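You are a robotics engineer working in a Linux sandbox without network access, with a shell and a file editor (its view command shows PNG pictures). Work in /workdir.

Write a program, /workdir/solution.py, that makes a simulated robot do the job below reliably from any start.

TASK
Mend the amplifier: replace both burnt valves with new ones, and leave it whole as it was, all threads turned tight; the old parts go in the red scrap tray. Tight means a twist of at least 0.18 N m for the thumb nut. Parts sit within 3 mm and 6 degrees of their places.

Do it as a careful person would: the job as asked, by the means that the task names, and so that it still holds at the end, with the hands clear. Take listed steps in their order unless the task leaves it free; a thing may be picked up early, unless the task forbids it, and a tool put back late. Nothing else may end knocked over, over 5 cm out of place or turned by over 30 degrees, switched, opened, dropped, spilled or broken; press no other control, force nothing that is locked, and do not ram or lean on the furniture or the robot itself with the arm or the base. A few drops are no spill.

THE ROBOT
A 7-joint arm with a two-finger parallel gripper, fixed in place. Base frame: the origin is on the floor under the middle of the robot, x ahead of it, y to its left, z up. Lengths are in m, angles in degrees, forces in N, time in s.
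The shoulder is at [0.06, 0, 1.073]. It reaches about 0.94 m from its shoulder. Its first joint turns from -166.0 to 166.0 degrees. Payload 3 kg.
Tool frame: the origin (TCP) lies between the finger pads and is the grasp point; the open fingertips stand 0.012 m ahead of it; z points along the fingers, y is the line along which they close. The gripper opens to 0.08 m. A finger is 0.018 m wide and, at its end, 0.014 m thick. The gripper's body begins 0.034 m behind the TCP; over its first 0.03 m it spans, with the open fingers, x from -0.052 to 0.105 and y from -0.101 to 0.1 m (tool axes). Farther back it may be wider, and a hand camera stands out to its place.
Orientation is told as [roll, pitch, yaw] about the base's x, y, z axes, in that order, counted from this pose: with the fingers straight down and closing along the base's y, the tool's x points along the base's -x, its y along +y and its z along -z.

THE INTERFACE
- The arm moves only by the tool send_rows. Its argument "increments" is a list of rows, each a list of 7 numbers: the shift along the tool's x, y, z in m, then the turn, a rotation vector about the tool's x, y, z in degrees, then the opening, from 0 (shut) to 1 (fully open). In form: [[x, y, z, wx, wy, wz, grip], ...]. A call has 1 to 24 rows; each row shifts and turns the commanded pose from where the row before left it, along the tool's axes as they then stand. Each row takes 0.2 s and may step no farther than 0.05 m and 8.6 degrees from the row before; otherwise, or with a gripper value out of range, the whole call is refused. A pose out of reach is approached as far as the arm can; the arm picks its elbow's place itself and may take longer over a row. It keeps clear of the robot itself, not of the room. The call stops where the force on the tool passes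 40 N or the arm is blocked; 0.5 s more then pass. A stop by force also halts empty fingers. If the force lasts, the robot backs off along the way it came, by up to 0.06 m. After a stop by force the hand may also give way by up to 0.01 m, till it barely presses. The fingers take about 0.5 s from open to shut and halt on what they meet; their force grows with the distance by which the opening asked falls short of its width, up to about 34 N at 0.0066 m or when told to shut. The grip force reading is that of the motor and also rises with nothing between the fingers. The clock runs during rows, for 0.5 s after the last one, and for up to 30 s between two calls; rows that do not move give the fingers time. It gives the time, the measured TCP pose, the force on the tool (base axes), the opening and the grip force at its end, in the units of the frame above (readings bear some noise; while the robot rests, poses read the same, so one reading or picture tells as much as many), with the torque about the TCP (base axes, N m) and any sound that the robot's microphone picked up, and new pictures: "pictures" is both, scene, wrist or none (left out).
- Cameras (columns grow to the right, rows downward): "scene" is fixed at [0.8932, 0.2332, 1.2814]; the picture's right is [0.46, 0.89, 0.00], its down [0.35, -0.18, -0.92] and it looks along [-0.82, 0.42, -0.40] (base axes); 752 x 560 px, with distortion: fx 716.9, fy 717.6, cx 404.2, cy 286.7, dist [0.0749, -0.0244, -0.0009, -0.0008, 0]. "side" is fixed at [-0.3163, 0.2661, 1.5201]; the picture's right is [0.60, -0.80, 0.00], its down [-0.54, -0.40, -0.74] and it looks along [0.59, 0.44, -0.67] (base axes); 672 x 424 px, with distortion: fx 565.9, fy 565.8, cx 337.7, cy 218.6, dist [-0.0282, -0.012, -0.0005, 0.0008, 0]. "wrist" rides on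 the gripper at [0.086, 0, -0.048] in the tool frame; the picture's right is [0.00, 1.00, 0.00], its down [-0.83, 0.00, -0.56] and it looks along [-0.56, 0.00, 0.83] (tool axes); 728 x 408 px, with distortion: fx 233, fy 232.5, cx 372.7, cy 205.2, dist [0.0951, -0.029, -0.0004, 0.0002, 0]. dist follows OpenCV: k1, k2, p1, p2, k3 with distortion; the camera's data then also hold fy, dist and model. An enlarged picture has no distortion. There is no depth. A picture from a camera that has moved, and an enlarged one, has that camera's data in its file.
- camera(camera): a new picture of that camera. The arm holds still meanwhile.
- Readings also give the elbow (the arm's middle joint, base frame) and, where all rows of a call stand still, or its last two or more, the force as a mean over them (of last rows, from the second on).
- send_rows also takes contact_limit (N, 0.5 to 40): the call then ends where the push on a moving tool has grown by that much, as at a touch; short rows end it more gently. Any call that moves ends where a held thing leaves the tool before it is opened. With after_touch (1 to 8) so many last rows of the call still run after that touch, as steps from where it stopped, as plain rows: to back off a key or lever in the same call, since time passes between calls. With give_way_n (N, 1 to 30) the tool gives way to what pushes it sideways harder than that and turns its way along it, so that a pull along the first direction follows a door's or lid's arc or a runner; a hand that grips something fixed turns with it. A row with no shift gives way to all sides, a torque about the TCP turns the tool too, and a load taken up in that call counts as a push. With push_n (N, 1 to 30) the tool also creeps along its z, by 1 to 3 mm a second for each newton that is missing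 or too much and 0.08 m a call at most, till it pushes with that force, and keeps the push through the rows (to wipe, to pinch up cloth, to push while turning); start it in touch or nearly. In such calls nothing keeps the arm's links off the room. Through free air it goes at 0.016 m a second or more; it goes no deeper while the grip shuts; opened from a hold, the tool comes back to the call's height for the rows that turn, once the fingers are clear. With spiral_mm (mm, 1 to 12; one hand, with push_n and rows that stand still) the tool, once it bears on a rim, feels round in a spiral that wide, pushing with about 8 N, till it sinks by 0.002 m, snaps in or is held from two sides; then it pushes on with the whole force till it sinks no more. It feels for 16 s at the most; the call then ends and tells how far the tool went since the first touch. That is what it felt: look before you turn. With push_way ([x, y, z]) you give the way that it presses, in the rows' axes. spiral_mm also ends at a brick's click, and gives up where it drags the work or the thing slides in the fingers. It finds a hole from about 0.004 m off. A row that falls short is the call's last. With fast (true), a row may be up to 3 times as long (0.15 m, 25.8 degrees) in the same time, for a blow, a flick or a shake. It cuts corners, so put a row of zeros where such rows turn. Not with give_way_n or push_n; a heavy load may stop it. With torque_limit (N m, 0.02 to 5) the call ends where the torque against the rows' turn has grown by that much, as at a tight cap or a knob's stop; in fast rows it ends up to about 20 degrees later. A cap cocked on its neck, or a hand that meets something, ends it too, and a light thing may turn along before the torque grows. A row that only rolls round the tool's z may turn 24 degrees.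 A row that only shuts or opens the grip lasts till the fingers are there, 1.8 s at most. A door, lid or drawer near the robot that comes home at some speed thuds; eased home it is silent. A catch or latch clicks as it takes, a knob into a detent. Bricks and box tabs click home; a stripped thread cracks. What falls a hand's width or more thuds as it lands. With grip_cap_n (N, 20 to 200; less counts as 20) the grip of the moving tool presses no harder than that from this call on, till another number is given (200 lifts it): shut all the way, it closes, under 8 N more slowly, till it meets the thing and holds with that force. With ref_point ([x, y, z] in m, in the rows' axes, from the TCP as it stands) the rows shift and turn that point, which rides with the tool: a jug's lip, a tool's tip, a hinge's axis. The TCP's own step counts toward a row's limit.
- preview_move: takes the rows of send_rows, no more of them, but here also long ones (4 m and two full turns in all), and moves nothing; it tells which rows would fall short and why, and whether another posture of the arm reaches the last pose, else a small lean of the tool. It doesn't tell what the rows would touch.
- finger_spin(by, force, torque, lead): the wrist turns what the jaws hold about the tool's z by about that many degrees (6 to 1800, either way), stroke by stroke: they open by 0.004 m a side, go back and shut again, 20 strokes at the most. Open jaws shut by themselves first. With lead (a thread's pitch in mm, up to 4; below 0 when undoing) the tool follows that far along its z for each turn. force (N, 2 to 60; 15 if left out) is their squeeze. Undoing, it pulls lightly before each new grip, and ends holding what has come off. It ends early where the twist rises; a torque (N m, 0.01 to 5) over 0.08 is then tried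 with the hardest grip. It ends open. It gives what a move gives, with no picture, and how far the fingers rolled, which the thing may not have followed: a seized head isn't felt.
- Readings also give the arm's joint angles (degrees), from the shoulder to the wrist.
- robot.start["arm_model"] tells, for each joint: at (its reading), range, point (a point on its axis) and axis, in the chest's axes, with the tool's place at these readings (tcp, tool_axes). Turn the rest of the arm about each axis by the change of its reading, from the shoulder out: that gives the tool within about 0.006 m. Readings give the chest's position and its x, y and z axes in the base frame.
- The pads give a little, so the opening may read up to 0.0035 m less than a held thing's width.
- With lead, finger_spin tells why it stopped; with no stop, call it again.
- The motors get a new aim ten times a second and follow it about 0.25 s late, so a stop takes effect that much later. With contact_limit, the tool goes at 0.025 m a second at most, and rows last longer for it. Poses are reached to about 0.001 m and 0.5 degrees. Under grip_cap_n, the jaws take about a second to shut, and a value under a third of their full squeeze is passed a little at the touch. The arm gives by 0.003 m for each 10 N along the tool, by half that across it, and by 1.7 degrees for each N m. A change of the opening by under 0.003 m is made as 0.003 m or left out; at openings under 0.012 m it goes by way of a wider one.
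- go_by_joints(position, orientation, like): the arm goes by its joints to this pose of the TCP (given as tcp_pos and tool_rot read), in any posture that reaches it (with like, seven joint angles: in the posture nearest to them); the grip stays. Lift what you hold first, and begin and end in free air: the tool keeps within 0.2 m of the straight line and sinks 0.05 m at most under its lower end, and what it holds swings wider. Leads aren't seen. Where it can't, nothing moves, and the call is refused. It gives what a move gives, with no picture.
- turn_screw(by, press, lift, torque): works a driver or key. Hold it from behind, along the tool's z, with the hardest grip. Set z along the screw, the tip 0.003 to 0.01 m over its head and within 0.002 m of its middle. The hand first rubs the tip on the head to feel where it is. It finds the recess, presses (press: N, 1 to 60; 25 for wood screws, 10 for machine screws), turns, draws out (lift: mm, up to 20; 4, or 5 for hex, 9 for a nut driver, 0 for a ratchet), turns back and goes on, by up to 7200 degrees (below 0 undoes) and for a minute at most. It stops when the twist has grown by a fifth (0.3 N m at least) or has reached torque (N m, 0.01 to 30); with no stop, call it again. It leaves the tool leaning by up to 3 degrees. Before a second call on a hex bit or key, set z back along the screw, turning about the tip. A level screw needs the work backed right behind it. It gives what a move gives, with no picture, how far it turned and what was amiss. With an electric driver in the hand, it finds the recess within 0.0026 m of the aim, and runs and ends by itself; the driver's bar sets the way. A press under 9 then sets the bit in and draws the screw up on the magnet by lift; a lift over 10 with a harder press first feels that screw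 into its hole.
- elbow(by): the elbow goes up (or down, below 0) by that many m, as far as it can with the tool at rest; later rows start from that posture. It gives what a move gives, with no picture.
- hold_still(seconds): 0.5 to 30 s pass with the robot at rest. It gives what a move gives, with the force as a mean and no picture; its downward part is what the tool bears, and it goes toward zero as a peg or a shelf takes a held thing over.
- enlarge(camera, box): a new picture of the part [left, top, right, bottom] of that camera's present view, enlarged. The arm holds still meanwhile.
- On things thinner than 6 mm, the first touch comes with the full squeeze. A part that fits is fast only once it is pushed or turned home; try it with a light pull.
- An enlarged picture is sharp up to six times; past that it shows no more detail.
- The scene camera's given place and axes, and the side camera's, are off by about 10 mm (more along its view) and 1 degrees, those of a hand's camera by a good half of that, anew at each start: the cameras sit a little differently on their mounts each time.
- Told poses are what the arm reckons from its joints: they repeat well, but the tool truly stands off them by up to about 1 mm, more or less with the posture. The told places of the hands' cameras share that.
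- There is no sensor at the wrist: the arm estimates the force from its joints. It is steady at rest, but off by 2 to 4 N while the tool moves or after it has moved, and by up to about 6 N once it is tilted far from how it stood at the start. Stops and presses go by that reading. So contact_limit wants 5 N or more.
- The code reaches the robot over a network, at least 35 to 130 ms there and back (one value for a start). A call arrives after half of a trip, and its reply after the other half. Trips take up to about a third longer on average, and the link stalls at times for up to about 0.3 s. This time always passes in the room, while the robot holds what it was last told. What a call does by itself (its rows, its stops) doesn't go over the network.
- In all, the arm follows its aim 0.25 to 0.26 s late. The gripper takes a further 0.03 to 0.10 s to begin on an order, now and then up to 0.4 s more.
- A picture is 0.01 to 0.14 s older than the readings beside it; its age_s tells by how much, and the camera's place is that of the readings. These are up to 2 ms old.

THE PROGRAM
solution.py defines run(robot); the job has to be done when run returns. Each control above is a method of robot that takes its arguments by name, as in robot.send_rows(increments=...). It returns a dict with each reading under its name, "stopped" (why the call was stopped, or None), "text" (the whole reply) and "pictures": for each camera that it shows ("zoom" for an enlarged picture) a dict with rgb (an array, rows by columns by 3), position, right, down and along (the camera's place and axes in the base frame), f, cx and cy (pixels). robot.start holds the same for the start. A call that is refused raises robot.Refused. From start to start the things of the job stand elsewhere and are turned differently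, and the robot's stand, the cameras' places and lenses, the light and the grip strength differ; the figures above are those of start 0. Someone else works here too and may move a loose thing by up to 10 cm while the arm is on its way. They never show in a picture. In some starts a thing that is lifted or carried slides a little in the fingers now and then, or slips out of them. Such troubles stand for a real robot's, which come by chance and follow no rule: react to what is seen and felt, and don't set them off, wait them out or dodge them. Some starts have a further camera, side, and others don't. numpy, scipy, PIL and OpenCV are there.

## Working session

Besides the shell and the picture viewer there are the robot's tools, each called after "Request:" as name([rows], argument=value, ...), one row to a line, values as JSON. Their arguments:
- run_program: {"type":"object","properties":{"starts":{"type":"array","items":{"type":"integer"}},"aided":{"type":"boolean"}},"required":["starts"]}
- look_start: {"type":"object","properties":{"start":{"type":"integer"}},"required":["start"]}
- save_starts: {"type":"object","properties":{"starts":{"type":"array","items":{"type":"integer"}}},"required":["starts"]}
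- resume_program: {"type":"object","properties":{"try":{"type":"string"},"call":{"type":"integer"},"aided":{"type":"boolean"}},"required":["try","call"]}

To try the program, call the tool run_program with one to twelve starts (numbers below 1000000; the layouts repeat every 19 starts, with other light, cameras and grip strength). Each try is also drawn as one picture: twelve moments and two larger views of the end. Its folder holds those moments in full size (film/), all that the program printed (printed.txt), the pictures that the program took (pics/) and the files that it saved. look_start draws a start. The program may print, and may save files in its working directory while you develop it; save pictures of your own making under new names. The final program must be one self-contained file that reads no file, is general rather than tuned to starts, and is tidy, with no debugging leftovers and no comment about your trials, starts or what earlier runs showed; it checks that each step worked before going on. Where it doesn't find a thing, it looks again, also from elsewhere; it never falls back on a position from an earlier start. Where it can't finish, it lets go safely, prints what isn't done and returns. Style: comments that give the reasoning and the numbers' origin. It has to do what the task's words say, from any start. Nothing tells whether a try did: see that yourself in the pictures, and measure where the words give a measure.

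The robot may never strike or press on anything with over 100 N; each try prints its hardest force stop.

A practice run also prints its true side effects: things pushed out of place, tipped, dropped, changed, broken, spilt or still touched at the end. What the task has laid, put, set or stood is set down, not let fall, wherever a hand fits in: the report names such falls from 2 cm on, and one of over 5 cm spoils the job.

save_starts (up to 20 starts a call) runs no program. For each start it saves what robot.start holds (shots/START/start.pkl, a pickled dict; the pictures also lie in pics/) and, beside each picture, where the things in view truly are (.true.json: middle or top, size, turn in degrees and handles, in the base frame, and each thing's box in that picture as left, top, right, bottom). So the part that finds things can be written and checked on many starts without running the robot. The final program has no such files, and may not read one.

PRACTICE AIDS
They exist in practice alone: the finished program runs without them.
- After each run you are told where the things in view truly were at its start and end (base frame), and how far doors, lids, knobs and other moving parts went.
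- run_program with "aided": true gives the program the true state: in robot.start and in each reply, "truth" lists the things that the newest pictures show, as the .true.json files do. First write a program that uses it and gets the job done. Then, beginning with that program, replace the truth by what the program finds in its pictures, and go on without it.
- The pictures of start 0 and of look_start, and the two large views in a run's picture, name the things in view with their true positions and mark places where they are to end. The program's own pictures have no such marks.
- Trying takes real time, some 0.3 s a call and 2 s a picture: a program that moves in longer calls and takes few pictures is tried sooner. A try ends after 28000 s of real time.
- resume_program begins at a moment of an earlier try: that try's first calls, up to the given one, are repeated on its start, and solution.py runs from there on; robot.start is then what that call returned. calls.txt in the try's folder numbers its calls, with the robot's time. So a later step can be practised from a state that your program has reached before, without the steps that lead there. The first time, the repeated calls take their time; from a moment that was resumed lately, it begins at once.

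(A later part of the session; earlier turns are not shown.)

```bash
cd /workdir/dev; cat p10_geom.py p15_shapes.py p20_arm.py p25_hand.py
```

```text
import contextlib
import copy
import functools
from collections import namedtuple

import cv2
import numpy as np
from scipy import ndimage, spatial
from scipy.spatial.transform import Rotation

UP = np.array([0.0, 0.0, 1.0])
FINGERS_DOWN = np.diag([-1.0, 1.0, -1.0])      # the tool's axes at roll = pitch = yaw = 0


class GiveUp(Exception):
    """A step failed for good; the message says what was wrong."""


class NoRoom(Exception):
    """A step can't be done as things stand; another one may have to come first."""


class Mishap(Exception):
    """A step failed in a way that a fresh look at the named thing and another try may mend."""

    def __init__(self, name, message):
        super().__init__(f"{name}: {message}")
        self.name = name


# ---------------------------------------------------------------------------------------------
# Geometry. Lengths are in m, angles in degrees. A pose is a pair (position, rotation matrix).
# ---------------------------------------------------------------------------------------------

def unit(v):
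    v = np.asarray(v, float)
    return v / np.maximum(np.linalg.norm(v, axis=-1, keepdims=True), 1e-12)


def turn(axis, angle):
    return Rotation.from_rotvec(np.multiply.outer(angle, unit(axis)), degrees=True).as_matrix()


def rot_x(angle):
    return turn([1, 0, 0], angle)


def rot_y(angle):
    return turn([0, 1, 0], angle)


def rot_z(angle):
    return turn(UP, angle)


def rotvec(R):
    return Rotation.from_matrix(R).as_rotvec(degrees=True)


def from_rotvec(w):
    return Rotation.from_rotvec(w, degrees=True).as_matrix()


def wrap(angle, centre=0.0):
    return (angle - centre + 180.0) % 360.0 - 180.0 + centre


def heading(v):
    return np.degrees(np.arctan2(v[..., 1], v[..., 0]))


def direction(yaw, pitch=0.0):
    yaw, pitch = np.radians(yaw), np.radians(pitch)
    return np.array([np.cos(yaw) * np.cos(pitch), np.sin(yaw) * np.cos(pitch), np.sin(pitch)])


def angle_between(a, b):
    return np.degrees(np.arccos(np.clip(np.sum(unit(a) * unit(b), -1), -1, 1)))


def swing(a, b):
    """The smallest rotation that takes the direction a to b."""
    return turn(np.cross(a, b), angle_between(a, b))


def down(yaw):
    """The tool pointing straight down; its camera sits on the side opposite to the yaw."""
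    return rot_z(yaw) @ FINGERS_DOWN


def lean_and_twist(R):
    """Split a tool rotation into a lean from straight down (rotation vector) and a yaw."""
    lean = unit(np.cross(-UP, R[..., 2])) * angle_between(-UP, R[..., 2])[..., None]
    return lean, heading(-(from_rotvec(-lean) @ R)[..., 0])


def place(pose, points):
    """Points given in a pose's own frame, in the frame that the pose is given in."""
    return pose[0] + np.asarray(points, float) @ pose[1].T


def local(pose, points):
    return (np.asarray(points, float) - pose[0]) @ pose[1]


def chain(a, b):
    return place(a, b[0]), a[1] @ b[1]


def inverse(pose):
    return -pose[0] @ pose[1], pose[1].T


def ring(radius, z, x=0.0, y=0.0, count=48):
    a = np.linspace(0, 2 * np.pi, count, endpoint=False)
    return np.stack([x + radius * np.cos(a), y + radius * np.sin(a), np.full(count, z)], 1)


def rounded_rectangle(half_x, half_y, radius, z):
    corner = ring(radius, z, count=24)
    return np.vstack([np.roll(corner, -6 * k, 0)[:7] + [sx * (half_x - radius), sy * (half_y - radius), 0]
                      for k, (sx, sy) in enumerate([(1, 1), (-1, 1), (-1, -1), (1, -1)])])


def subdivide(loop, spacing):
    """Evenly spaced points round a closed loop."""
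    closed = np.vstack([loop, loop[:1]])
    along = np.concatenate([[0], np.cumsum(np.linalg.norm(np.diff(closed, axis=0), axis=1))])
    at = np.linspace(0, along[-1], max(8, int(along[-1] / spacing)), endpoint=False)
    return np.stack([np.interp(at, along, closed[:, k]) for k in range(3)], 1)


def silhouette(points, eye):
    """The loop that bounds a convex body, given by points of its surface, as seen from eye."""
    seen = (points - eye) @ swing(UP, points.mean(0) - eye)
    flat = (seen[:, :2] / seen[:, 2:]).astype(np.float32)
    return points[cv2.convexHull(1000 * flat, returnPoints=False)[:, 0]]


# Solids are functions that give the signed distance of points (base frame) from them.

def overshoot(excess):
    return np.linalg.norm(np.maximum(excess, 0), axis=-1) + np.minimum(excess.max(-1), 0)


def box(pose, low, high):
    middle, half = np.add(high, low) / 2, np.subtract(high, low) / 2
    return lambda points: overshoot(np.abs(local(pose, points) - middle) - half)


def cylinder(pose, radius, low, high, x=0.0, y=0.0):
    def distance(points):
        p = local(pose, points) - [x, y, (low + high) / 2]
        return overshoot(np.stack([np.hypot(p[..., 0], p[..., 1]) - radius,
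                                   np.abs(p[..., 2]) - (high - low) / 2], -1))
    return distance


def capsule(pose, radius, low, high):
    def distance(points):
        p = local(pose, points)
        return np.linalg.norm(p - np.clip(p, [0, 0, low], [0, 0, high]), axis=-1) - radius
    return distance


def nearest(solids, points):
    distance = np.full(np.shape(points)[:-1], np.inf)
    for solid in solids:
        distance = np.minimum(distance, solid(points))
    return distance


# ---------------------------------------------------------------------------------------------
# The arm: kinematics from the robot's own model, and straight moves made of rows.
# ---------------------------------------------------------------------------------------------

class Kinematics:
    def __init__(self, start):
        model = start["arm_model"]
        chest, axes = np.array(start["chest position"]), np.array(start["chest axes"]).T
        self.at = np.array(model["at"], float)
        self.low, self.high = np.array(model["range"], float).T
        self.points = chest + np.array(model["point"]) @ axes.T
        self.axes = unit(np.array(model["axis"]) @ axes.T)
        self.tcp = chest + axes @ model["tcp"]
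        self.tool = Rotation.from_matrix(axes @ np.array(model["tool_axes"]).T).as_matrix()
        self.shoulder = self.points[0]

    def forward(self, q):
        """Tool poses, and each joint's point and axis, for many sets of joint angles."""
        R, t = np.tile(np.eye(3), (len(q), 1, 1)), np.zeros((len(q), 3))
        points, axes = [], []
        for j in range(7):
            points.append(R @ self.points[j] + t)
            axes.append(R @ self.axes[j])
            R = R @ turn(self.axes[j], q[:, j] - self.at[j])
            t = points[-1] - R @ self.points[j]
        return R @ self.tcp + t, R @ self.tool, np.stack(points, 1), np.stack(axes, 1)

    def azimuth(self, p):
        return heading(p - self.shoulder)

    def easiest_twist(self, p):
        """The tool's yaw at which joint 7 is in the middle of its range."""
        return self.azimuth(p) - (self.low[6] + self.high[6]) / 2

    def solve(self, p, R, twist=None):
        """Elbow-up joint angles for many poses, and which poses are reached with some reserve.

        Joint 7 undoes the yaw against the reach; twist, a yaw that is not wrapped, tells its winding.
        """
        p, R = np.reshape(p, (-1, 3)), np.reshape(R, (-1, 3, 3))
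        wrist = p - 0.2 * R[..., 2]
        twist = wrap(lean_and_twist(R)[1], self.easiest_twist(wrist)) if twist is None else twist
        rest = np.tile([0.0, 25.0, 0.0, 100.0, 0.0, 55.0, 0.0], (len(p), 1))
        rest[:, 0], rest[:, 6] = self.azimuth(wrist), self.azimuth(wrist) - twist
        low, high = self.low + 8.0, self.high - 8.0
        low[3] = ELBOW_STRAIGHTEST
        q = np.clip(rest, low, high)
        for step in range(40):
            tcp, tool, points, axes = self.forward(q)
            error = np.hstack([p - tcp, 0.2 * np.radians(rotvec(R @ tool.transpose(0, 2, 1)))])
            J = np.concatenate([np.cross(axes, tcp[:, None] - points), 0.2 * axes], 2)
            JT = J.transpose(0, 2, 1)
            inverse = J @ np.linalg.inv(JT @ J + 1e-4 * np.eye(6))
            # Early on, the spare freedom is used to keep the elbow up (joint 3 near zero).
            wish = np.radians(rest - q) * [0, 0, 0.3 * (step < 20), 0, 0, 0, 0]
            move = wish + np.einsum("nij,nj->ni", inverse,
                                    error - np.einsum("nij,nj->ni", JT, wish))
            move *= np.minimum(1.0, 0.35 / np.abs(move).max(1, keepdims=True).clip(1e-9))
            q = np.clip(q + np.degrees(move), low, high)
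        return q, np.linalg.norm(error, axis=1) < 0.001


ELBOW_STRAIGHTEST = 38.0    # the arm is stretched out at 27 degrees; this leaves it about 3 mm
FULL_OPENING = 0.08


class Arm:
    def __init__(self, robot):
        self.robot = robot
        self.kin = Kinematics(robot.start)
        self.asked_opening = robot.start["opening"]
        self.note(robot.start)

    def note(self, reply):
        self.reply = reply
        self.p = np.array(reply["tcp_pos"], float)
        self.R = Rotation.from_euler("xyz", reply["tool_rot"], degrees=True).as_matrix() @ FINGERS_DOWN
        self.q = np.array(reply["joint angles"], float)
        self.force = np.array(reply["wrist_force"], float)
        self.opening = reply["opening"]
        return reply

    def send(self, steps, **options):
        """Send rows of six numbers, with the present grip. Returns why they stopped, if they did."""
        rows = [[*map(float, step), float(np.clip(self.asked_opening / FULL_OPENING, 0, 1))] for step in steps]
        for first in range(0, len(rows), 24):
            reply = self.note(self.robot.send_rows(increments=rows[first:first + 24], **options))
            if reply["stopped"]:
                return reply["stopped"]
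            if "out of reach" in reply["text"]:
                return "out of reach"
        return None

    def set_opening(self, opening, **options):
        self.asked_opening = opening
        return self.send([np.zeros(6)], **options)

    def station(self, p, R, q):
        """A pose as seven numbers that can be blended: place, lean, and the yaw as joint 7 is wound."""
        lean, twist = lean_and_twist(R)
        return np.array([*p, *lean, wrap(twist, self.kin.azimuth(p) - q[6])])

    def here(self):
        return self.station(self.p, self.R, self.q)

    def path(self, stations, step, angle=7.5):
        """Close poses along straight legs from here on: their places, rotations and yaws."""
        blend = [self.here()]
        for station in stations:
            leg = station - blend[-1]
            count = max(np.linalg.norm(leg[:3]) / step, (np.linalg.norm(leg[3:6]) + abs(leg[6])) / angle)
            blend += list(np.linspace(blend[-1], station, int(np.ceil(count)) + 1)[1:])
        blend = np.array(blend)
        return blend[:, :3], from_rotvec(blend[:, 3:6]) @ down(blend[:, 6]), blend[:, 6]

    def go(self, stations, step, **options):
        p, R, _ = self.path(stations, step)
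        steps = [[*R[k].T @ (p[k + 1] - p[k]), *rotvec(R[k].T @ R[k + 1])] for k in range(len(p) - 1)]
        return self.send(steps, **options)

    def move(self, p, R=None, step=0.035, **options):
        """A short, straight move."""
        return self.go([self.station(p, self.R if R is None else R, self.q)], step, **options)

    def shift(self, by, step=0.002, **options):
        """Shift the commanded pose (base axes). Unlike move, this keeps up a push or a pull."""
        count = int(max(1, np.ceil(np.linalg.norm(by) / step - 1e-6)))
        return self.send([np.concatenate([self.R.T @ by / count, np.zeros(3)])] * count, **options)


# ---------------------------------------------------------------------------------------------
# The hand's shape in the tool frame: the data sheet's figures, the rest measured in side views.
# ---------------------------------------------------------------------------------------------

FINGERTIP = 0.012                       # ahead of the TCP
PAD_HALF_WIDTH, PAD_THICKNESS = 0.009, 0.0145
WRIST_CAMERA = np.array([0.086, 0.0, -0.048])


def skin(sections, spacing):
    """Points on a body given by its rectangular sections (z, x low, x high, y low, y high)."""
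    sections = np.array(sections, float)
    levels = np.concatenate([np.linspace(a, b, int(np.ceil(np.abs(b - a)[0] / spacing)) + 1)
                             for a, b in zip(sections, sections[1:])])
    points = []
    for k, (z, x0, x1, y0, y1) in enumerate(levels):
        xs, ys = (np.linspace(a, b, int(np.ceil((b - a) / spacing)) + 1) for a, b in ((x0, x1), (y0, y1)))
        points += [(x, y, z) for x in xs for y in ys if k == 0 or x in (x0, x1) or y in (y0, y1)]
    return np.unique(np.round(points, 5), axis=0)


FINGER = np.vstack([
    skin([(FINGERTIP, -0.009, 0.009, 0, PAD_THICKNESS), (-0.006, -0.009, 0.009, 0, 0.015)], 0.005),
    skin([(-0.006, -0.009, 0.009, 0, 0.015), (-0.024, -0.0105, 0.0105, 0.007, 0.0265),
          (-0.034, -0.0105, 0.0105, 0.012, 0.0265)], 0.011)])
HAND_BODY = np.vstack([
    skin([(-0.034, -0.019, 0.019, -0.101, 0.101), (-0.045, -0.023, 0.023, -0.104, 0.104)], 0.012),
    skin([(-0.045, -0.023, 0.023, -0.104, 0.104), (-0.125, -0.030, 0.030, -0.104, 0.104)], 0.027),
    skin([(-0.045, -0.053, -0.029, -0.018, 0.018), (-0.086, -0.053, -0.029, -0.018, 0.018)], 0.012),
    skin([(-0.047, 0.084, 0.097, -0.016, 0.016), (-0.072, 0.072, 0.114, -0.016, 0.016),     # camera
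          (-0.088, 0.045, 0.100, -0.016, 0.016), (-0.102, 0.02, 0.05, -0.008, 0.008)], 0.012),
    *[ring(0.048, z, count=16) for z in (-0.100, -0.125, -0.150, -0.175)],                  # flange
    *[ring(0.028, z, 0.0, y, 8) for z in (-0.120, -0.150) for y in (-0.072, 0.072)]])       # its lugs
LINK_RADIUS = 0.062


def finger_points(opening):
    one = FINGER + [0, opening / 2, 0]
    return np.stack([one, one * [1, -1, 1]])
```

```bash
cd /workdir/dev; cat p30_vision.py; 
```

```text
# ---------------------------------------------------------------------------------------------
# Seeing: colour classes and templates find a thing, its edges in several views then measure it.
# ---------------------------------------------------------------------------------------------

class View:
    """A picture. mount is the camera's error (shift and turn in its own axes), shared by reference."""

    def __init__(self, picture, mount=None):
        self.picture = picture
        self.rgb = picture["rgb"].astype(np.float32)
        axes = np.stack([picture["right"], picture["down"], picture["along"]], 1)
        self.told = np.array(picture["position"], float), Rotation.from_matrix(axes).as_matrix()
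        self.mount = np.zeros(6) if mount is None else mount
        self.f = np.array([picture["f"], picture.get("fy", picture["f"])])
        self.centre = np.array([picture["cx"], picture["cy"]])
        self.dist = picture.get("dist")
        self.open = np.ones(self.rgb.shape[:2], np.uint8)

    def without(self, bodies, border):
        """The same view, blind where these convex bodies (sets of points) and a border round them are."""
        view = copy.copy(self)
        view.open = self.open.copy()
        for body in bodies:
            hull = cv2.convexHull(self.project(body).astype(np.int32))
            cv2.fillConvexPoly(view.open, hull, 0)
            cv2.polylines(view.open, [hull], True, 0, int(1 + 2 * border * self.scale(body.mean(0))))
        return view

    def pose(self, extra=0.0):
        error = self.mount + extra
        return chain(self.told, (error[:3], from_rotvec(error[3:])))

    def project(self, points, extra=0.0):
        p = local(self.pose(extra), points)
        xy = np.clip(p[..., :2] / np.maximum(p[..., 2:], 1e-3), -4, 4)
        if self.dist is not None:
            k1, k2, p1, p2, k3 = self.dist
            x, y = xy[..., 0], xy[..., 1]
            r2 = np.minimum(x * x + y * y, 3.3)         # the lens model holds only inside the picture
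            xy = xy * (1 + k1 * r2 + k2 * r2 ** 2 + k3 * r2 ** 3)[..., None] + np.stack(
                [2 * p1 * x * y + p2 * (r2 + 2 * x * x), p1 * (r2 + 2 * y * y) + 2 * p2 * x * y], -1)
        return self.centre + self.f * xy

    def scale(self, point):
        """Pixels to the metre at a point's distance."""
        return self.f[0] / max(local(self.pose(), point)[2], 0.03)

    def hit(self, pixel, z):
        """Where a pixel's ray meets the level z."""
        xy = (np.asarray(pixel, float) - self.centre) / self.f
        if self.dist is not None:
            xy = cv2.undistortPoints(xy.reshape(1, 1, 2), np.eye(3), np.array(self.dist))[0, 0]
        eye, axes = self.pose()
        ray = axes @ [*xy, 1.0]
        return eye + ray * (z - eye[2]) / min(ray[2], -1e-3)

    def read(self, pixels, image=None):
        """Colours at a 2-d array of pixels, and whether the scene is in view there."""
        u, v = pixels.astype(np.float32).transpose(2, 0, 1)
        image = self.rgb if image is None else image
        return (cv2.remap(image, u, v, cv2.INTER_LINEAR, borderMode=cv2.BORDER_REPLICATE),
                cv2.remap(self.open, u, v, cv2.INTER_NEAREST) > 0)

    def read_plane(self, points):
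        """Like read, for a grid of points; smoothed to the grid's spacing to take out the grain."""
        pixels = self.project(points)
        spacing = np.median(np.linalg.norm(np.diff(pixels, axis=1), axis=-1))
        return self.read(pixels, cv2.GaussianBlur(self.rgb, (0, 0), max(0.5, 0.4 * spacing)))

    def sees(self, points, solids, margin=-0.0005):
        """Whether the line of sight to each point misses the solids."""
        toward = unit(self.pose()[0] - points)
        steps = np.concatenate([np.arange(0.003, 0.04, 0.003), np.arange(0.04, 0.16, 0.008)])
        return nearest(solids, points[:, None] + steps[:, None] * toward[:, None]).min(1) > margin


def plane(pose, x_range, y_range, z, cell):
    """A level grid of points in a pose's frame; rows run along its y, columns along its x."""
    x, y = np.meshgrid(np.arange(*x_range, cell), np.arange(*y_range, cell))
    return place(pose, np.stack([x, y, np.full_like(x, z)], -1))


def ramp(value, zero, one):
    return np.clip((value - zero) / (one - zero), 0, 1).astype(np.float32)


class Colours:
    """Soft colour classes. They rest on ratios of the channels, which the light hardly changes.

    Typical (log red/green, log green/blue): grey (0, 0), bench wood (0.21, 0.32), the bar
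    (0.35, 0.2), brass (0.19, 0.64), the tray (0.76, 0.07); a camera's cast shifts them by 0.06.
    """

    def __init__(self, rgb, seen=True):
        logs = np.log(rgb + 8.0)
        rg, gb = logs[..., 0] - logs[..., 1], logs[..., 1] - logs[..., 2]
        warmth, hue, self.light = rg + gb, rg - gb, logs.mean(-1)
        woody = seen & (warmth > 0.25) & (warmth < 0.8) & (hue > -0.28) & (hue < 0.0)
        wood_warmth, wood_hue, self.wood_light = (
            np.median(v[woody]) if woody.sum() > 50 else default
            for v, default in ((warmth, 0.53), (hue, -0.11), (self.light, np.median(self.light))))
        self.seen = seen
        hue, warmth = hue - wood_hue, warmth / wood_warmth
        self.red = ramp(hue, 0.35, 0.55) * ramp(gb, 0.4, 0.3) * seen
        self.brown = ramp(hue, 0.08, 0.18) * ramp(hue, 0.6, 0.45) * ramp(warmth, 0.3, 0.5) * ramp(warmth, 2.1, 1.7) * seen
        self.brass = ramp(hue, -0.06, -0.18) * ramp(warmth, 0.45, 0.65) * seen
        self.wood = ramp(warmth, 0.45, 0.7) * ramp(np.abs(hue), 0.26, 0.16) * ramp(warmth, 2.0, 1.7) * seen
        self.grey = ramp(np.abs(warmth), 0.75, 0.45) * seen
        self.dark = ramp(self.light - self.wood_light, -0.35, -0.8) * seen
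        self.pale = self.grey * ramp(self.light - self.wood_light, -0.2, 0.1)


def search(points, cell, radius, score, yaws, count=1, apart=0.02):
    """The best places of a pattern on a grid, as (score, point, yaw against the grid's x).

    score(mean, yaw) rates all places at once; mean(image, shape) averages an image over the part of
    the pattern for which shape(x, y) is true.
    """
    n = int(radius / cell)
    x, y = np.meshgrid(np.arange(-n, n + 1) * cell, np.arange(-n, n + 1) * cell)
    best, best_yaw = np.full(points.shape[:2], -np.inf), np.zeros(points.shape[:2])
    for yaw in yaws:
        c, s = direction(yaw)[:2]

        def mean(image, shape):
            kernel = shape(c * x + s * y, c * y - s * x).astype(np.float32)
            return cv2.filter2D(np.float32(image), -1, kernel / kernel.sum(), borderType=cv2.BORDER_CONSTANT)

        rated = score(mean, yaw)
        best_yaw[rated > best] = yaw
        best = np.maximum(best, rated)
    best[:n], best[-n:], best[:, :n], best[:, -n:] = [-np.inf] * 4      # the pattern juts out there
    found = []
    for _ in range(count):
        at = np.unravel_index(np.argmax(best), best.shape)
        found.append((best[at], points[at], best_yaw[at]))
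        best[np.linalg.norm(points - points[at], axis=-1) < apart] = -np.inf
    return found


def within(x0, x1, y0, y1):
    return lambda x, y: (x >= x0) & (x <= x1) & (y >= y0) & (y <= y1)


def around(r0, r1, x0=0.0):
    return lambda x, y: (np.hypot(x - x0, y) >= r0) & (np.hypot(x - x0, y) <= r1)


# How the inside of an outline differs from its surroundings, in the logarithms of red, green and
# blue (None: in any way). Those whose weights sum to zero are blind to shadows.
DARKER, GREYER = np.array([-0.5, -0.5, -0.5]), np.array([-2.0, 0.0, 2.0])
REDDER, YELLOWER = np.array([1.0, -1.0, 0.0]), np.array([0.5, 0.8, -0.6])


def trace(view, pose, outlines, solids, spacing, extra=0.0):
    """The parts of a thing's outlines that a view shows, one outline at a time.

    Yields points (thing's frame), their pixels, the outward normals there, and the contrast.
    """
    for loop, contrast, *keep in outlines(local(pose, view.pose(extra)[0])):
        points = subdivide(loop, spacing)
        pixels = view.project(place(pose, points), extra)
        tangent = unit(np.roll(pixels, -1, 0) - np.roll(pixels, 1, 0))
        normal = tangent[:, ::-1] * [1, -1] * np.sign(cv2.contourArea(np.float32(pixels), True))
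        use = np.sum(tangent * np.roll(tangent, 1, 0), 1) > 0.9         # corners have no normal
        use &= keep[0](points) if keep else True
        use &= view.read(pixels[None])[1][0] & view.sees(place(pose, points), solids)
        if use.any():
            yield points[use], pixels[use], normal[use], contrast


def hunt(views, outlines, pose, spread, solids):
    """Try many poses round a rough one, ever closer, for the most contrast across the outlines."""
    draws = np.random.default_rng(0).normal(size=(1000, 6))
    for width, shrink in ((0.003, 1.0), (0.002, 0.5), (0.001, 0.25), (0.0005, 0.1)):
        tries = np.vstack([np.zeros(6), draws * spread * shrink])
        p, R = pose[0] + tries[:, :3], from_rotvec(tries[:, 3:]) @ pose[1]
        score = np.zeros(len(tries))
        for view in views:
            size = max(1.0, width * view.scale(pose[0]))
            image = np.log(cv2.GaussianBlur(view.rgb, (0, 0), size / 2) + 20)
            for points, _, normal, contrast in trace(view, pose, outlines, solids, 0.003):
                pixels = view.project(p[:, None] + points @ R.transpose(0, 2, 1))
                (inside, seen), (outside, also) = (view.read(pixels + k * normal, image) for k in (-size, size))
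                step = np.linalg.norm(inside - outside, axis=2) if contrast is None else (inside - outside) @ contrast
                score += np.where(seen & also, np.clip(step, -0.3, 0.8), 0.2).sum(1)
        pose = p[np.argmax(score)], R[np.argmax(score)]
    return pose


def find_edges(view, pose, outlines, reach, solids, extra):
    """Look across a thing's outlines for the picture's edges, up to reach to either side.

    Returns the outlines' points (thing's frame), their normals and edges (pixels), and weights.
    """
    scale = view.scale(pose[0])
    half = max(3.0, reach * scale)
    offsets = np.linspace(-half, half, 2 * int(min(half * 2, 20)) + 1)
    image = np.log(cv2.GaussianBlur(view.rgb, (0, 0), max(0.8, half / 12)) + 20)
    columns = [(np.zeros((0, 3)), np.zeros((0, 2)), np.zeros((0, 2)), np.zeros(0))]
    for points, pixels, normal, contrast in trace(view, pose, outlines, solids, max(0.0012, 4 / scale), extra):
        colours, seen = view.read(pixels[:, None] + offsets[:, None] * normal[:, None], image)
        inward = -np.gradient(colours, offsets, axis=1)
        strength = np.linalg.norm(inward, axis=2) if contrast is None else inward @ contrast
        peak = np.where((strength[:, 1:-1] >= strength[:, :-2]) & (strength[:, 1:-1] > strength[:, 2:]),
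                        (strength * np.exp(-0.7 * (offsets / half) ** 2))[:, 1:-1], 0)
        at = peak.argmax(1) + 1
        a, b, c = (strength[np.arange(len(at)), at + k] for k in (-1, 0, 1))
        fraction = np.clip(0.5 * (a - c) / np.minimum(a - 2 * b + c, -1e-6), -1, 1)
        edge = pixels + (offsets[at] + fraction * (offsets[1] - offsets[0]))[:, None] * normal
        # An edge counts fully from a step of about a fifth of the local brightness on.
        weight = ramp(peak.max(1) * max(1.2, half / 12) * 2.5, 0.03, 0.2)
        columns.append([column[seen.all(1)] for column in (points, normal, edge, weight)])
    return [np.concatenate(column) for column in zip(*columns)]


def fit(views, outlines, pose, spread, reaches, solids=(), calibrate=False):
    """Move a thing's pose till its outlines lie on the edges in all views.

    spread says how far the pose may be off (shift along and turn about the base's axes). Each
    view may shift by 0.3 mm and 0.05 degrees of its own, for the arm's posture errors; with
    calibrate, the hand camera's mount error (6 mm, 0.6 degrees by the data sheet) is solved too.
    Returns the pose and the share of the outlines that found their edge.
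    """
    mount = [0.006] * 3 + [0.6] * 3 if calibrate else [1e-7] * 6
    own = [slice(12 + 6 * k, 18 + 6 * k) for k in range(len(views))]
    x, first, share = np.zeros(own[-1].stop), pose, 0.0
    for reach in reaches:
        # While the mount is still unknown, each view has to find its edges by itself.
        slack = reach if calibrate and reach > 0.002 else 0.0003
        sigma = np.concatenate([spread, mount] + [[slack] * 3 + [0.05] * 3] * len(views))
        edges = [find_edges(view, pose, outlines, reach, solids, x[6:12] + x[part])
                 for view, part in zip(views, own)]
        for tolerance in np.geomspace(reach, reach / 5, 5):
            normal_matrix, gradient = np.eye(len(x)), x / sigma
            good, total = 0.0, 0
            for view, part, (points, normal, edge, weight) in zip(views, own, edges):
                camera, world = view.pose(x[6:12] + x[part]), place(pose, points)
                seen = local(camera, world)
                miss = np.sum((view.project(world, x[6:12] + x[part]) - edge) * normal, 1) * seen[:, 2] / view.f[0]
                slope = np.column_stack([normal, -np.sum(normal * seen[:, :2], 1) / seen[:, 2]])
                pull = slope @ camera[1].T
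                J = np.zeros((len(points), len(x)))
                J[:, :6] = np.hstack([pull, np.radians(np.cross(world - pose[0], pull))])
                J[:, 6:12] = J[:, part] = np.hstack([-slope, np.radians(np.cross(slope, seen))])
                J *= sigma
                # Neighbouring points share their errors, so each counts as a loose measurement.
                w = weight / (1 + (miss / tolerance) ** 2) ** 2 / max(0.0005, 2 * tolerance) ** 2
                normal_matrix += J.T @ (w[:, None] * J)
                gradient += J.T @ (w * miss)
                good += np.sum(np.sqrt(weight) * (np.abs(miss) < np.maximum(0.0005, seen[:, 2] / view.f[0])))
                total += len(points)
            x -= sigma * np.linalg.solve(normal_matrix, gradient)
            pose, share = (first[0] + x[:3], from_rotvec(x[3:6]) @ first[1]), good / max(total, 30)
    if calibrate:
        views[0].mount += x[6:12]
    return pose, share
```

```bash
cd /workdir/dev; cat p40_things.py; 
```

```text
# ---------------------------------------------------------------------------------------------
# The things of the job, each in a frame of its own. Sizes were measured in enlarged pictures.
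# ---------------------------------------------------------------------------------------------

BENCH_GUESS = 0.74      # the usual height of a workbench; the pictures then measure it
ORIGIN = np.zeros(3), np.eye(3)

# Amplifier: origin on the bench under the stud, x along the bar, y away from the front panel.
DECK, SOCKET_TOP, POST_TOP, STUD_TOP = 0.054, 0.060, 0.130, 0.150
SOCKET_X = (-0.038, 0.038)
DECK_FRONT, DECK_BACK, DECK_HALF = -0.038, 0.122, 0.150
ARROW_TIP, ARROW_BASE, ARROW_HALF, ARROW_TOP = -0.0187, -0.0276, 0.005, 0.0546
# Bar and nut: origin in the middle of the underside.
BAR_HALF, BAR_THICKNESS, BAR_HOLE = (0.056, 0.016), 0.008, 0.0102
NUT_RADIUS, NUT_HEIGHT, NUT_NECK, NUT_FACE = 0.013, 0.015, 0.005, 0.0124
# Valve: origin in the underside of its base, z toward the dome, x toward the white mark.
BASE_RADIUS, BASE_HEIGHT, GLASS_RADIUS, VALVE_TOP = 0.016, 0.020, 0.0143, 0.072
PINS_RADIUS, PINS_LENGTH, SPIGOT_LENGTH = 0.010, 0.011, 0.014
DOME_CENTRE = VALVE_TOP - GLASS_RADIUS
# Holder and tray: origin in the middle of the underside, x along the long side.
HOLDER_HALF, HOLDER_HEIGHT, HOLDER_HOLE, HOLE_X = (0.065, 0.028), 0.024, 0.011, (-0.034, 0.034)
TRAY_HALF, TRAY_HEIGHT, TRAY_FLOOR, TRAY_WALL = (0.085, 0.0625), 0.032, 0.004, 0.004
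# Instruction card: origin at the right end of its foot, leaning back along y.
CARD_WIDTH, CARD_LENGTH, CARD_LEAN = 0.42, 0.30, 20.0
CLUTTER_HEIGHT = 0.040      # taken for other things on the bench; guitar parts stand up to 35 mm


def lifted(pose, z, x=0.0):
    return place(pose, [x, 0.0, z]), pose[1]


def amp_solids(pose):
    return [box(pose, [-DECK_HALF, DECK_FRONT, 0], [DECK_HALF, DECK_BACK, DECK]),
            box(pose, [-0.125, -0.056, 0.010], [0.045, DECK_FRONT, 0.040]),         # knobs
            box(pose, [-0.131, 0.074, DECK], [-0.068, 0.102, 0.106]),               # transformers: core, bells
            box(pose, [-0.126, 0.060, DECK], [-0.074, 0.116, 0.100]),
            box(pose, [0.059, 0.073, DECK], [0.139, 0.103, 0.120]),
            box(pose, [0.066, 0.056, DECK], [0.133, 0.120, 0.112]),
            cylinder(pose, 0.018, DECK, 0.106, 0.022, 0.092), cylinder(pose, 0.013, DECK, 0.105, -0.030, 0.095),
            cylinder(pose, 0.0052, DECK, POST_TOP), cylinder(pose, 0.0025, DECK, STUD_TOP),
            *[cylinder(pose, BASE_RADIUS, DECK, SOCKET_TOP, x) for x in SOCKET_X]]


def bar_solids(pose):
    return [box(pose, [-BAR_HALF[0], -BAR_HALF[1], 0], [*BAR_HALF, BAR_THICKNESS])]


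def nut_solids(pose):
    return [cylinder(pose, NUT_RADIUS, NUT_NECK, NUT_HEIGHT), cylinder(pose, 0.008, 0, NUT_NECK)]


def valve_solids(pose):
    return [cylinder(pose, BASE_RADIUS, 0, BASE_HEIGHT), capsule(pose, GLASS_RADIUS, BASE_HEIGHT, DOME_CENTRE),
            cylinder(pose, PINS_RADIUS, -SPIGOT_LENGTH, 0)]


def holder_solids(pose):
    return [box(pose, [-HOLDER_HALF[0], -HOLDER_HALF[1], 0], [*HOLDER_HALF, HOLDER_HEIGHT])]


def tray_solids(pose):
    x, y = TRAY_HALF
    outside = box(pose, [-x, -y, 0], [x, y, TRAY_HEIGHT])
    inside = box(pose, [TRAY_WALL - x, TRAY_WALL - y, TRAY_FLOOR], [x - TRAY_WALL, y - TRAY_WALL, 1.0])
    return [lambda points: np.maximum(outside(points), -inside(points))]


def card_face(pose):
    return pose[0], pose[1] @ rot_x(-CARD_LEAN)


def card_solids(pose):
    return [box(card_face(pose), [-CARD_WIDTH, 0, -0.01], [0, 0.15, CARD_LENGTH])]


SOLIDS = dict(amp=amp_solids, bar=bar_solids, nut=nut_solids, old=valve_solids, new=valve_solids,
              holder=holder_solids, tray=tray_solids, card=card_solids)


def kind(name):
    return name.split()[0]


def prism(loop, height):
    return np.vstack([loop, loop + height * UP])


VALVE_SKIN = np.vstack([ring(r, z, count=12) for r, z in (
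    (0.004, -SPIGOT_LENGTH), (PINS_RADIUS, -PINS_LENGTH), (BASE_RADIUS, 0), (BASE_RADIUS, 0.01),
    (BASE_RADIUS, BASE_HEIGHT), (GLASS_RADIUS, 0.033), (GLASS_RADIUS, 0.045), (GLASS_RADIUS, DOME_CENTRE),
    (0.010, VALVE_TOP - 0.004), (0.003, VALVE_TOP))])
SKINS = dict(old=VALVE_SKIN, new=VALVE_SKIN, nut=prism(ring(NUT_RADIUS, 0, count=12), NUT_HEIGHT),
             bar=prism(subdivide(rounded_rectangle(*BAR_HALF, 0.002, 0), 0.008), BAR_THICKNESS),
             holder=prism(subdivide(rounded_rectangle(*HOLDER_HALF, 0.001, 0), 0.008), HOLDER_HEIGHT))


def deck_outlines(eye):
    arrows = [(np.array([[x, ARROW_TIP, ARROW_TOP], [x - ARROW_HALF, ARROW_BASE, ARROW_TOP],
                         [x + ARROW_HALF, ARROW_BASE, ARROW_TOP]]), REDDER) for x in SOCKET_X]
    deck = rounded_rectangle(DECK_HALF, (DECK_BACK - DECK_FRONT) / 2, 0.001, DECK) + [0, (DECK_BACK + DECK_FRONT) / 2, 0]
    return arrows + [(deck, None, lambda p: p[:, 1] < 0.04)]


def bar_outlines(eye):
    body = prism(rounded_rectangle(*BAR_HALF, 0.006, 0.0), BAR_THICKNESS)

    def near_rim(x):        # the far rim has the hole's own brown wall beside it, and no contrast
        return lambda p: np.sum((p - [x, 0, 0])[:, :2] * unit(eye - [x, 0, 0])[:2], 1) > -0.001

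    return [(silhouette(body, eye), None)] + [(ring(BAR_HOLE, BAR_THICKNESS, x), None, near_rim(x)) for x in SOCKET_X]


def nut_outlines(eye):
    return [(ring(NUT_FACE, NUT_HEIGHT), YELLOWER), (ring(0.0032, NUT_HEIGHT), -YELLOWER)]


def whole_amp_outlines(eye):
    """The amplifier with its bar and nut on."""
    outlines = deck_outlines(eye)
    for part, z in ((bar_outlines, POST_TOP), (nut_outlines, POST_TOP + BAR_THICKNESS)):
        for loop, contrast, *keep in part(eye - z * UP):
            outlines.append((loop + z * UP, contrast, *keep))
    return outlines


def assembled_solids(pose):
    valves = [valve_solids(lifted(pose, SOCKET_TOP, x)) for x in SOCKET_X]
    return (amp_solids(pose) + valves[0] + valves[1] + bar_solids(lifted(pose, POST_TOP))
            + nut_solids(lifted(pose, POST_TOP + BAR_THICKNESS)))


def valve_outlines(eye):
    """The black base and spigot. The glass hardly shows, and its dome is a mirror."""
    base = silhouette(prism(ring(BASE_RADIUS, 0.0), BASE_HEIGHT), eye)
    spigot = silhouette(np.vstack([ring(0.004, 0.0), ring(0.004, 0.002 - SPIGOT_LENGTH),
                                   ring(0.002, -SPIGOT_LENGTH)]), eye)
    return [(base, DARKER), (spigot, DARKER, lambda p: (p[:, 2] < -0.007) & (eye[2] < 0.04))]


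def upright_outlines(eye):
    """A standing valve. Seen this steeply, its base mirrors the wood, but its shoulder stays grey."""
    toward = unit(eye[:2])
    base = silhouette(prism(ring(BASE_RADIUS, 0.0), BASE_HEIGHT), eye)
    return [(ring(BASE_RADIUS, BASE_HEIGHT), GREYER, lambda p: p[:, :2] @ toward > -0.006),
            (base, DARKER, lambda p: p[:, 2] < BASE_HEIGHT / 2)]


def find_mark(view, pose, solids):
    """How clearly the white mark shows at each degree round a valve's base; NaN where it can't be seen.

    The mark is 12 degrees wide. Blue sets it off best from the black base and the wood that it mirrors.
    """
    points = place(pose, np.stack([ring(BASE_RADIUS, z, count=360) for z in np.linspace(0.005, 0.015, 7)]))
    colours, seen = view.read(view.project(points))
    seen &= view.sees(points.reshape(-1, 3), solids, margin=0.001).reshape(seen.shape)
    seen &= np.abs(wrap(np.arange(360) - heading(local(pose, view.pose()[0])))) < 75
    blue = np.sum(np.log(colours[..., 2] + 20) * seen, 0) / np.where(seen.sum(0) >= 3, seen.sum(0), np.nan)

    def mean(first, last):
        return np.mean([np.roll(blue, -k) for k in range(first, last + 1)], 0)

    return mean(-6, 6) - np.maximum(mean(-15, -9), mean(9, 15))


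def holder_outlines(eye):
    top = rounded_rectangle(*HOLDER_HALF, 0.0005, HOLDER_HEIGHT)
    return [(top, None)] + [(ring(HOLDER_HOLE, HOLDER_HEIGHT, x), DARKER) for x in HOLE_X]


def tray_outlines(eye):
    return [(silhouette(prism(rounded_rectangle(*TRAY_HALF, 0.012, 0.0), TRAY_HEIGHT), eye), REDDER)]


def card_outlines(eye):
    corners = [[0, 0, 0], [0, 0, CARD_LENGTH], [-CARD_WIDTH, 0, CARD_LENGTH], [-CARD_WIDTH, 0, 0]]
    return [(place(card_face(ORIGIN), corners), GREYER, lambda p: p[:, 2] < 0.05)]


def frame_round(half_x, half_y, gap, width):
    inner = within(-half_x - gap, half_x + gap, -half_y - gap, half_y + gap)
    outer = within(-half_x - gap - width, half_x + gap + width, -half_y - gap - width, half_y + gap + width)
    return lambda x, y: outer(x, y) & ~inner(x, y)


def amp_pattern(colours):
    """Its two red arrows on the grey deck."""
    def arrow(x0, r0, r1):
        return lambda x, y: around(r0, r1, x0)(x, y - (ARROW_TIP + 2 * ARROW_BASE) / 3)

    return lambda mean, yaw: np.minimum(*(mean(colours.red, arrow(x, 0, 0.003)) - mean(colours.red, arrow(x, 0.008, 0.012))
                                          for x in SOCKET_X))


def bar_pattern(colours):
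    """A brown strip with a hole at either end."""
    def holes(x, y):
        return np.hypot(np.abs(x) - SOCKET_X[1], y) < 0.007

    def body(x, y):
        return (within(-0.053, 0.053, -0.014, 0.014)(x, y) & (np.hypot(x, y) > 0.018)
                & (np.hypot(np.abs(x) - SOCKET_X[1], y) > 0.011))

    rim = frame_round(*BAR_HALF, 0.006, 0.008)
    return lambda mean, yaw: mean(colours.brown, body) - mean(colours.brown, rim) - mean(colours.brown, holes) / 2


def nut_pattern(colours):
    return lambda mean, yaw: mean(colours.brass, around(0.004, 0.011)) - mean(colours.brass, around(0.018, 0.026))


def tray_pattern(colours):
    inside, rim = frame_round(*TRAY_HALF, -0.016, 0.014), frame_round(*TRAY_HALF, 0.003, 0.014)
    return lambda mean, yaw: mean(colours.red, inside) - mean(colours.red, rim)


def burnt_pattern(colours):
    """A lying old valve: a black base, brown glass and a dome gone white."""
    black, brown = colours.grey * colours.dark, (1 - colours.grey) * (1 - colours.red) * colours.seen
    return lambda mean, yaw: np.minimum.reduce([mean(black, within(0.002, 0.018, -0.010, 0.010)),
                                                mean(brown, within(0.026, 0.054, -0.009, 0.009)),
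                                                mean(colours.grey * (1 - black), within(0.063, 0.070, -0.006, 0.006))])


def valve_pattern(colours):
    """A lying new valve: a black base and a darkish core, with little of the kind round them."""
    stuff = (1 - colours.wood) * (1 - colours.brown) * (1 - colours.red) * (1 - colours.pale) * colours.seen
    black = colours.grey * colours.dark
    rim = frame_round(0.040, BASE_RADIUS, 0.005, 0.008)

    def score(mean, yaw):
        body = np.minimum(mean(black, within(0.002, 0.018, -0.012, 0.012)), mean(stuff, within(0.022, 0.064, -0.008, 0.008)))
        return body - mean(stuff, lambda x, y: rim(x - 0.030, y))
    return score


def holder_pattern(colours):
    """Wood on wood: it shows by its straight edges and its two holes, dark or with a valve in them."""
    gy, gx = np.gradient(cv2.GaussianBlur(colours.light, (0, 0), 0.7))
    strength, normal = ramp(np.hypot(gx, gy), 0.015, 0.06) * colours.seen, np.arctan2(gy, gx)
    light = np.clip(colours.light - colours.wood_light, -0.7, 0.3)
    x1, y1 = HOLDER_HALF

    def score(mean, yaw):
        ends = strength * np.cos(2 * (normal - np.radians(yaw)))
        edges = (mean(ends, lambda x, y: within(x1 - 0.002, x1 + 0.002, -y1, y1)(np.abs(x), y))
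                 - 2 * mean(ends, lambda x, y: within(-x1, x1, y1 - 0.002, y1 + 0.002)(x, np.abs(y)))) / 3
        holes = [mean(light, around(0.014, 0.020, x)) - mean(light, around(0, 0.009, x)) for x in HOLE_X]
        return (edges + sum(np.clip(hole, 0, 0.4) for hole in holes)) * mean(colours.wood, within(-x1, x1, -y1, y1))
    return score


def card_pattern(colours):
    """The right end of its foot: white behind, bench in front and beside."""
    white = colours.grey * (1 - colours.dark)
    return lambda mean, yaw: (np.minimum(mean(white, within(-0.06, -0.002, 0.002, 0.012)), mean(white, within(-0.012, -0.002, 0.002, 0.03)))
                              - mean(white, within(-0.06, 0.0, -0.014, -0.002)) - mean(white, within(0.004, 0.024, -0.01, 0.012)))


LYING = rot_y(90.0)     # a valve on its side, dome toward x
# For each kind: pattern, its height over the thing's foot, its radius, the yaws to try, outlines.
LOOKS = dict(amp=(amp_pattern, ARROW_TOP, 0.06, range(-45, 46, 3), deck_outlines),
             bar=(bar_pattern, BAR_THICKNESS, 0.08, range(0, 180, 6), bar_outlines),
             nut=(nut_pattern, NUT_HEIGHT, 0.03, [0], nut_outlines),
             tray=(tray_pattern, TRAY_HEIGHT, 0.135, range(0, 180, 5), tray_outlines),
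             holder=(holder_pattern, HOLDER_HEIGHT, 0.076, range(0, 180, 3), holder_outlines),
             card=(card_pattern, 0.0, 0.065, range(-9, 10, 3), card_outlines),
             new=(valve_pattern, BASE_RADIUS, 0.09, range(0, 360, 8), valve_outlines),
             old=(burnt_pattern, BASE_RADIUS, 0.09, range(0, 360, 8), valve_outlines))


def spot(sort, view, ground, half, solids=(), count=1):
    """Likely poses of a kind of thing that rests on the level pose ground, within half of its origin."""
    pattern, height, radius, yaws, _ = LOOKS[sort]
    cell = 0.002 if sort != "tray" else 0.003
    reach_x, reach_y = np.broadcast_to(half, 2) + radius
    points = plane(ground, (-reach_x, reach_x), (-reach_y, reach_y), height, cell)
    rgb, seen = view.read_plane(points)
    if solids:
        coarse = points[::3, ::3]
        visible = view.sees(coarse.reshape(-1, 3) + 0.002 * UP, solids).reshape(coarse.shape[:2])
        seen &= np.kron(visible, np.ones((3, 3), bool))[:seen.shape[0], :seen.shape[1]]
    found = []
    for score, point, yaw in search(points, cell, radius, pattern(Colours(rgb, seen)), yaws, count):
        R = ground[1] @ rot_z(yaw)
        found.append((score, (point, R @ LYING) if sort in ("new", "old") else (point - height * UP, R)))
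    return found


def spot_tray(view):
    """Rough place of the largest red patch that is as large as the tray, or None."""
    red = cv2.morphologyEx(np.uint8(Colours(cv2.blur(view.rgb, (3, 3)), view.open > 0).red > 0.5),
                           cv2.MORPH_OPEN, np.ones((3, 3), np.uint8))
    count, _, stats, centres = cv2.connectedComponentsWithStats(red)
    for k in sorted(range(1, count), key=lambda k: -stats[k, cv2.CC_STAT_AREA]):
        point = view.hit(centres[k], BENCH_GUESS + TRAY_HEIGHT / 2)
        area = stats[k, cv2.CC_STAT_AREA] * (local(view.pose(), point)[2] / view.f[0]) ** 2
        if 0.002 < area < 0.05 and np.hypot(*point[:2]) < 1.1:
            return point
    return None


def spot_amp(view, near, shoulder):
    """Rough pose of the amplifier, from the bar on top of it; its front faces the robot."""
    score, (p, R) = spot("bar", view, (near * [1, 1, 0] + (BENCH_GUESS + POST_TOP) * UP, np.eye(3)), 0.47)[0]
    if score < 0.55:
        return None
    return p - POST_TOP * UP, R if R[:, 1] @ (p - shoulder) > 0 else R @ rot_z(180)


def map_bench(views, ground, solids):
    """Returns the y of the bench's front edge, and a solid for all that is not bare bench behind it.

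    What the known solids hide in every view counts as bare; what no view covers, as taken.
    """
    cell, corner = 0.005, np.array([-0.40, -0.45])
    points = plane(ground, (corner[0], 0.75), (corner[1], 0.35), 0.0, cell)
    bare, hidden, covered = (np.zeros(points.shape[:2], bool) for _ in range(3))
    for view in views:
        colours = Colours(*view.read_plane(points))
        visible = view.sees(points.reshape(-1, 3), solids, margin=0.005).reshape(bare.shape)
        bare |= visible & (colours.wood > 0.5)
        covered |= visible & colours.seen
        hidden |= ~visible
    taken = ndimage.binary_opening(~bare & (covered | ~hidden), np.ones((2, 2)))
    taken |= ndimage.binary_closing(taken, np.ones((5, 5)))
    # The floor and the bench's legs can have its colour, but only in loose patches and narrow tongues.
    parts, _ = ndimage.label(~taken)
    row, column = np.int32(-corner[::-1] / cell)
    taken = parts != parts[row, column]
    edge = int(np.median(np.argmin(taken[:, column - 30:column + 40], axis=0)))
    taken[:edge + 2] = False
    apart = cell * (ndimage.distance_transform_edt(~taken) - ndimage.distance_transform_edt(taken) + taken - 0.5)

    def distance(points):
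        p = local(ground, points)
        at = np.moveaxis((p[..., 1::-1] - corner[::-1]) / cell, -1, 0)
        beside = ndimage.map_coordinates(apart, at, order=1, mode="nearest")
        return overshoot(np.stack([beside, p[..., 2] - CLUTTER_HEIGHT], -1))
    return corner[1] + cell * edge, distance
```

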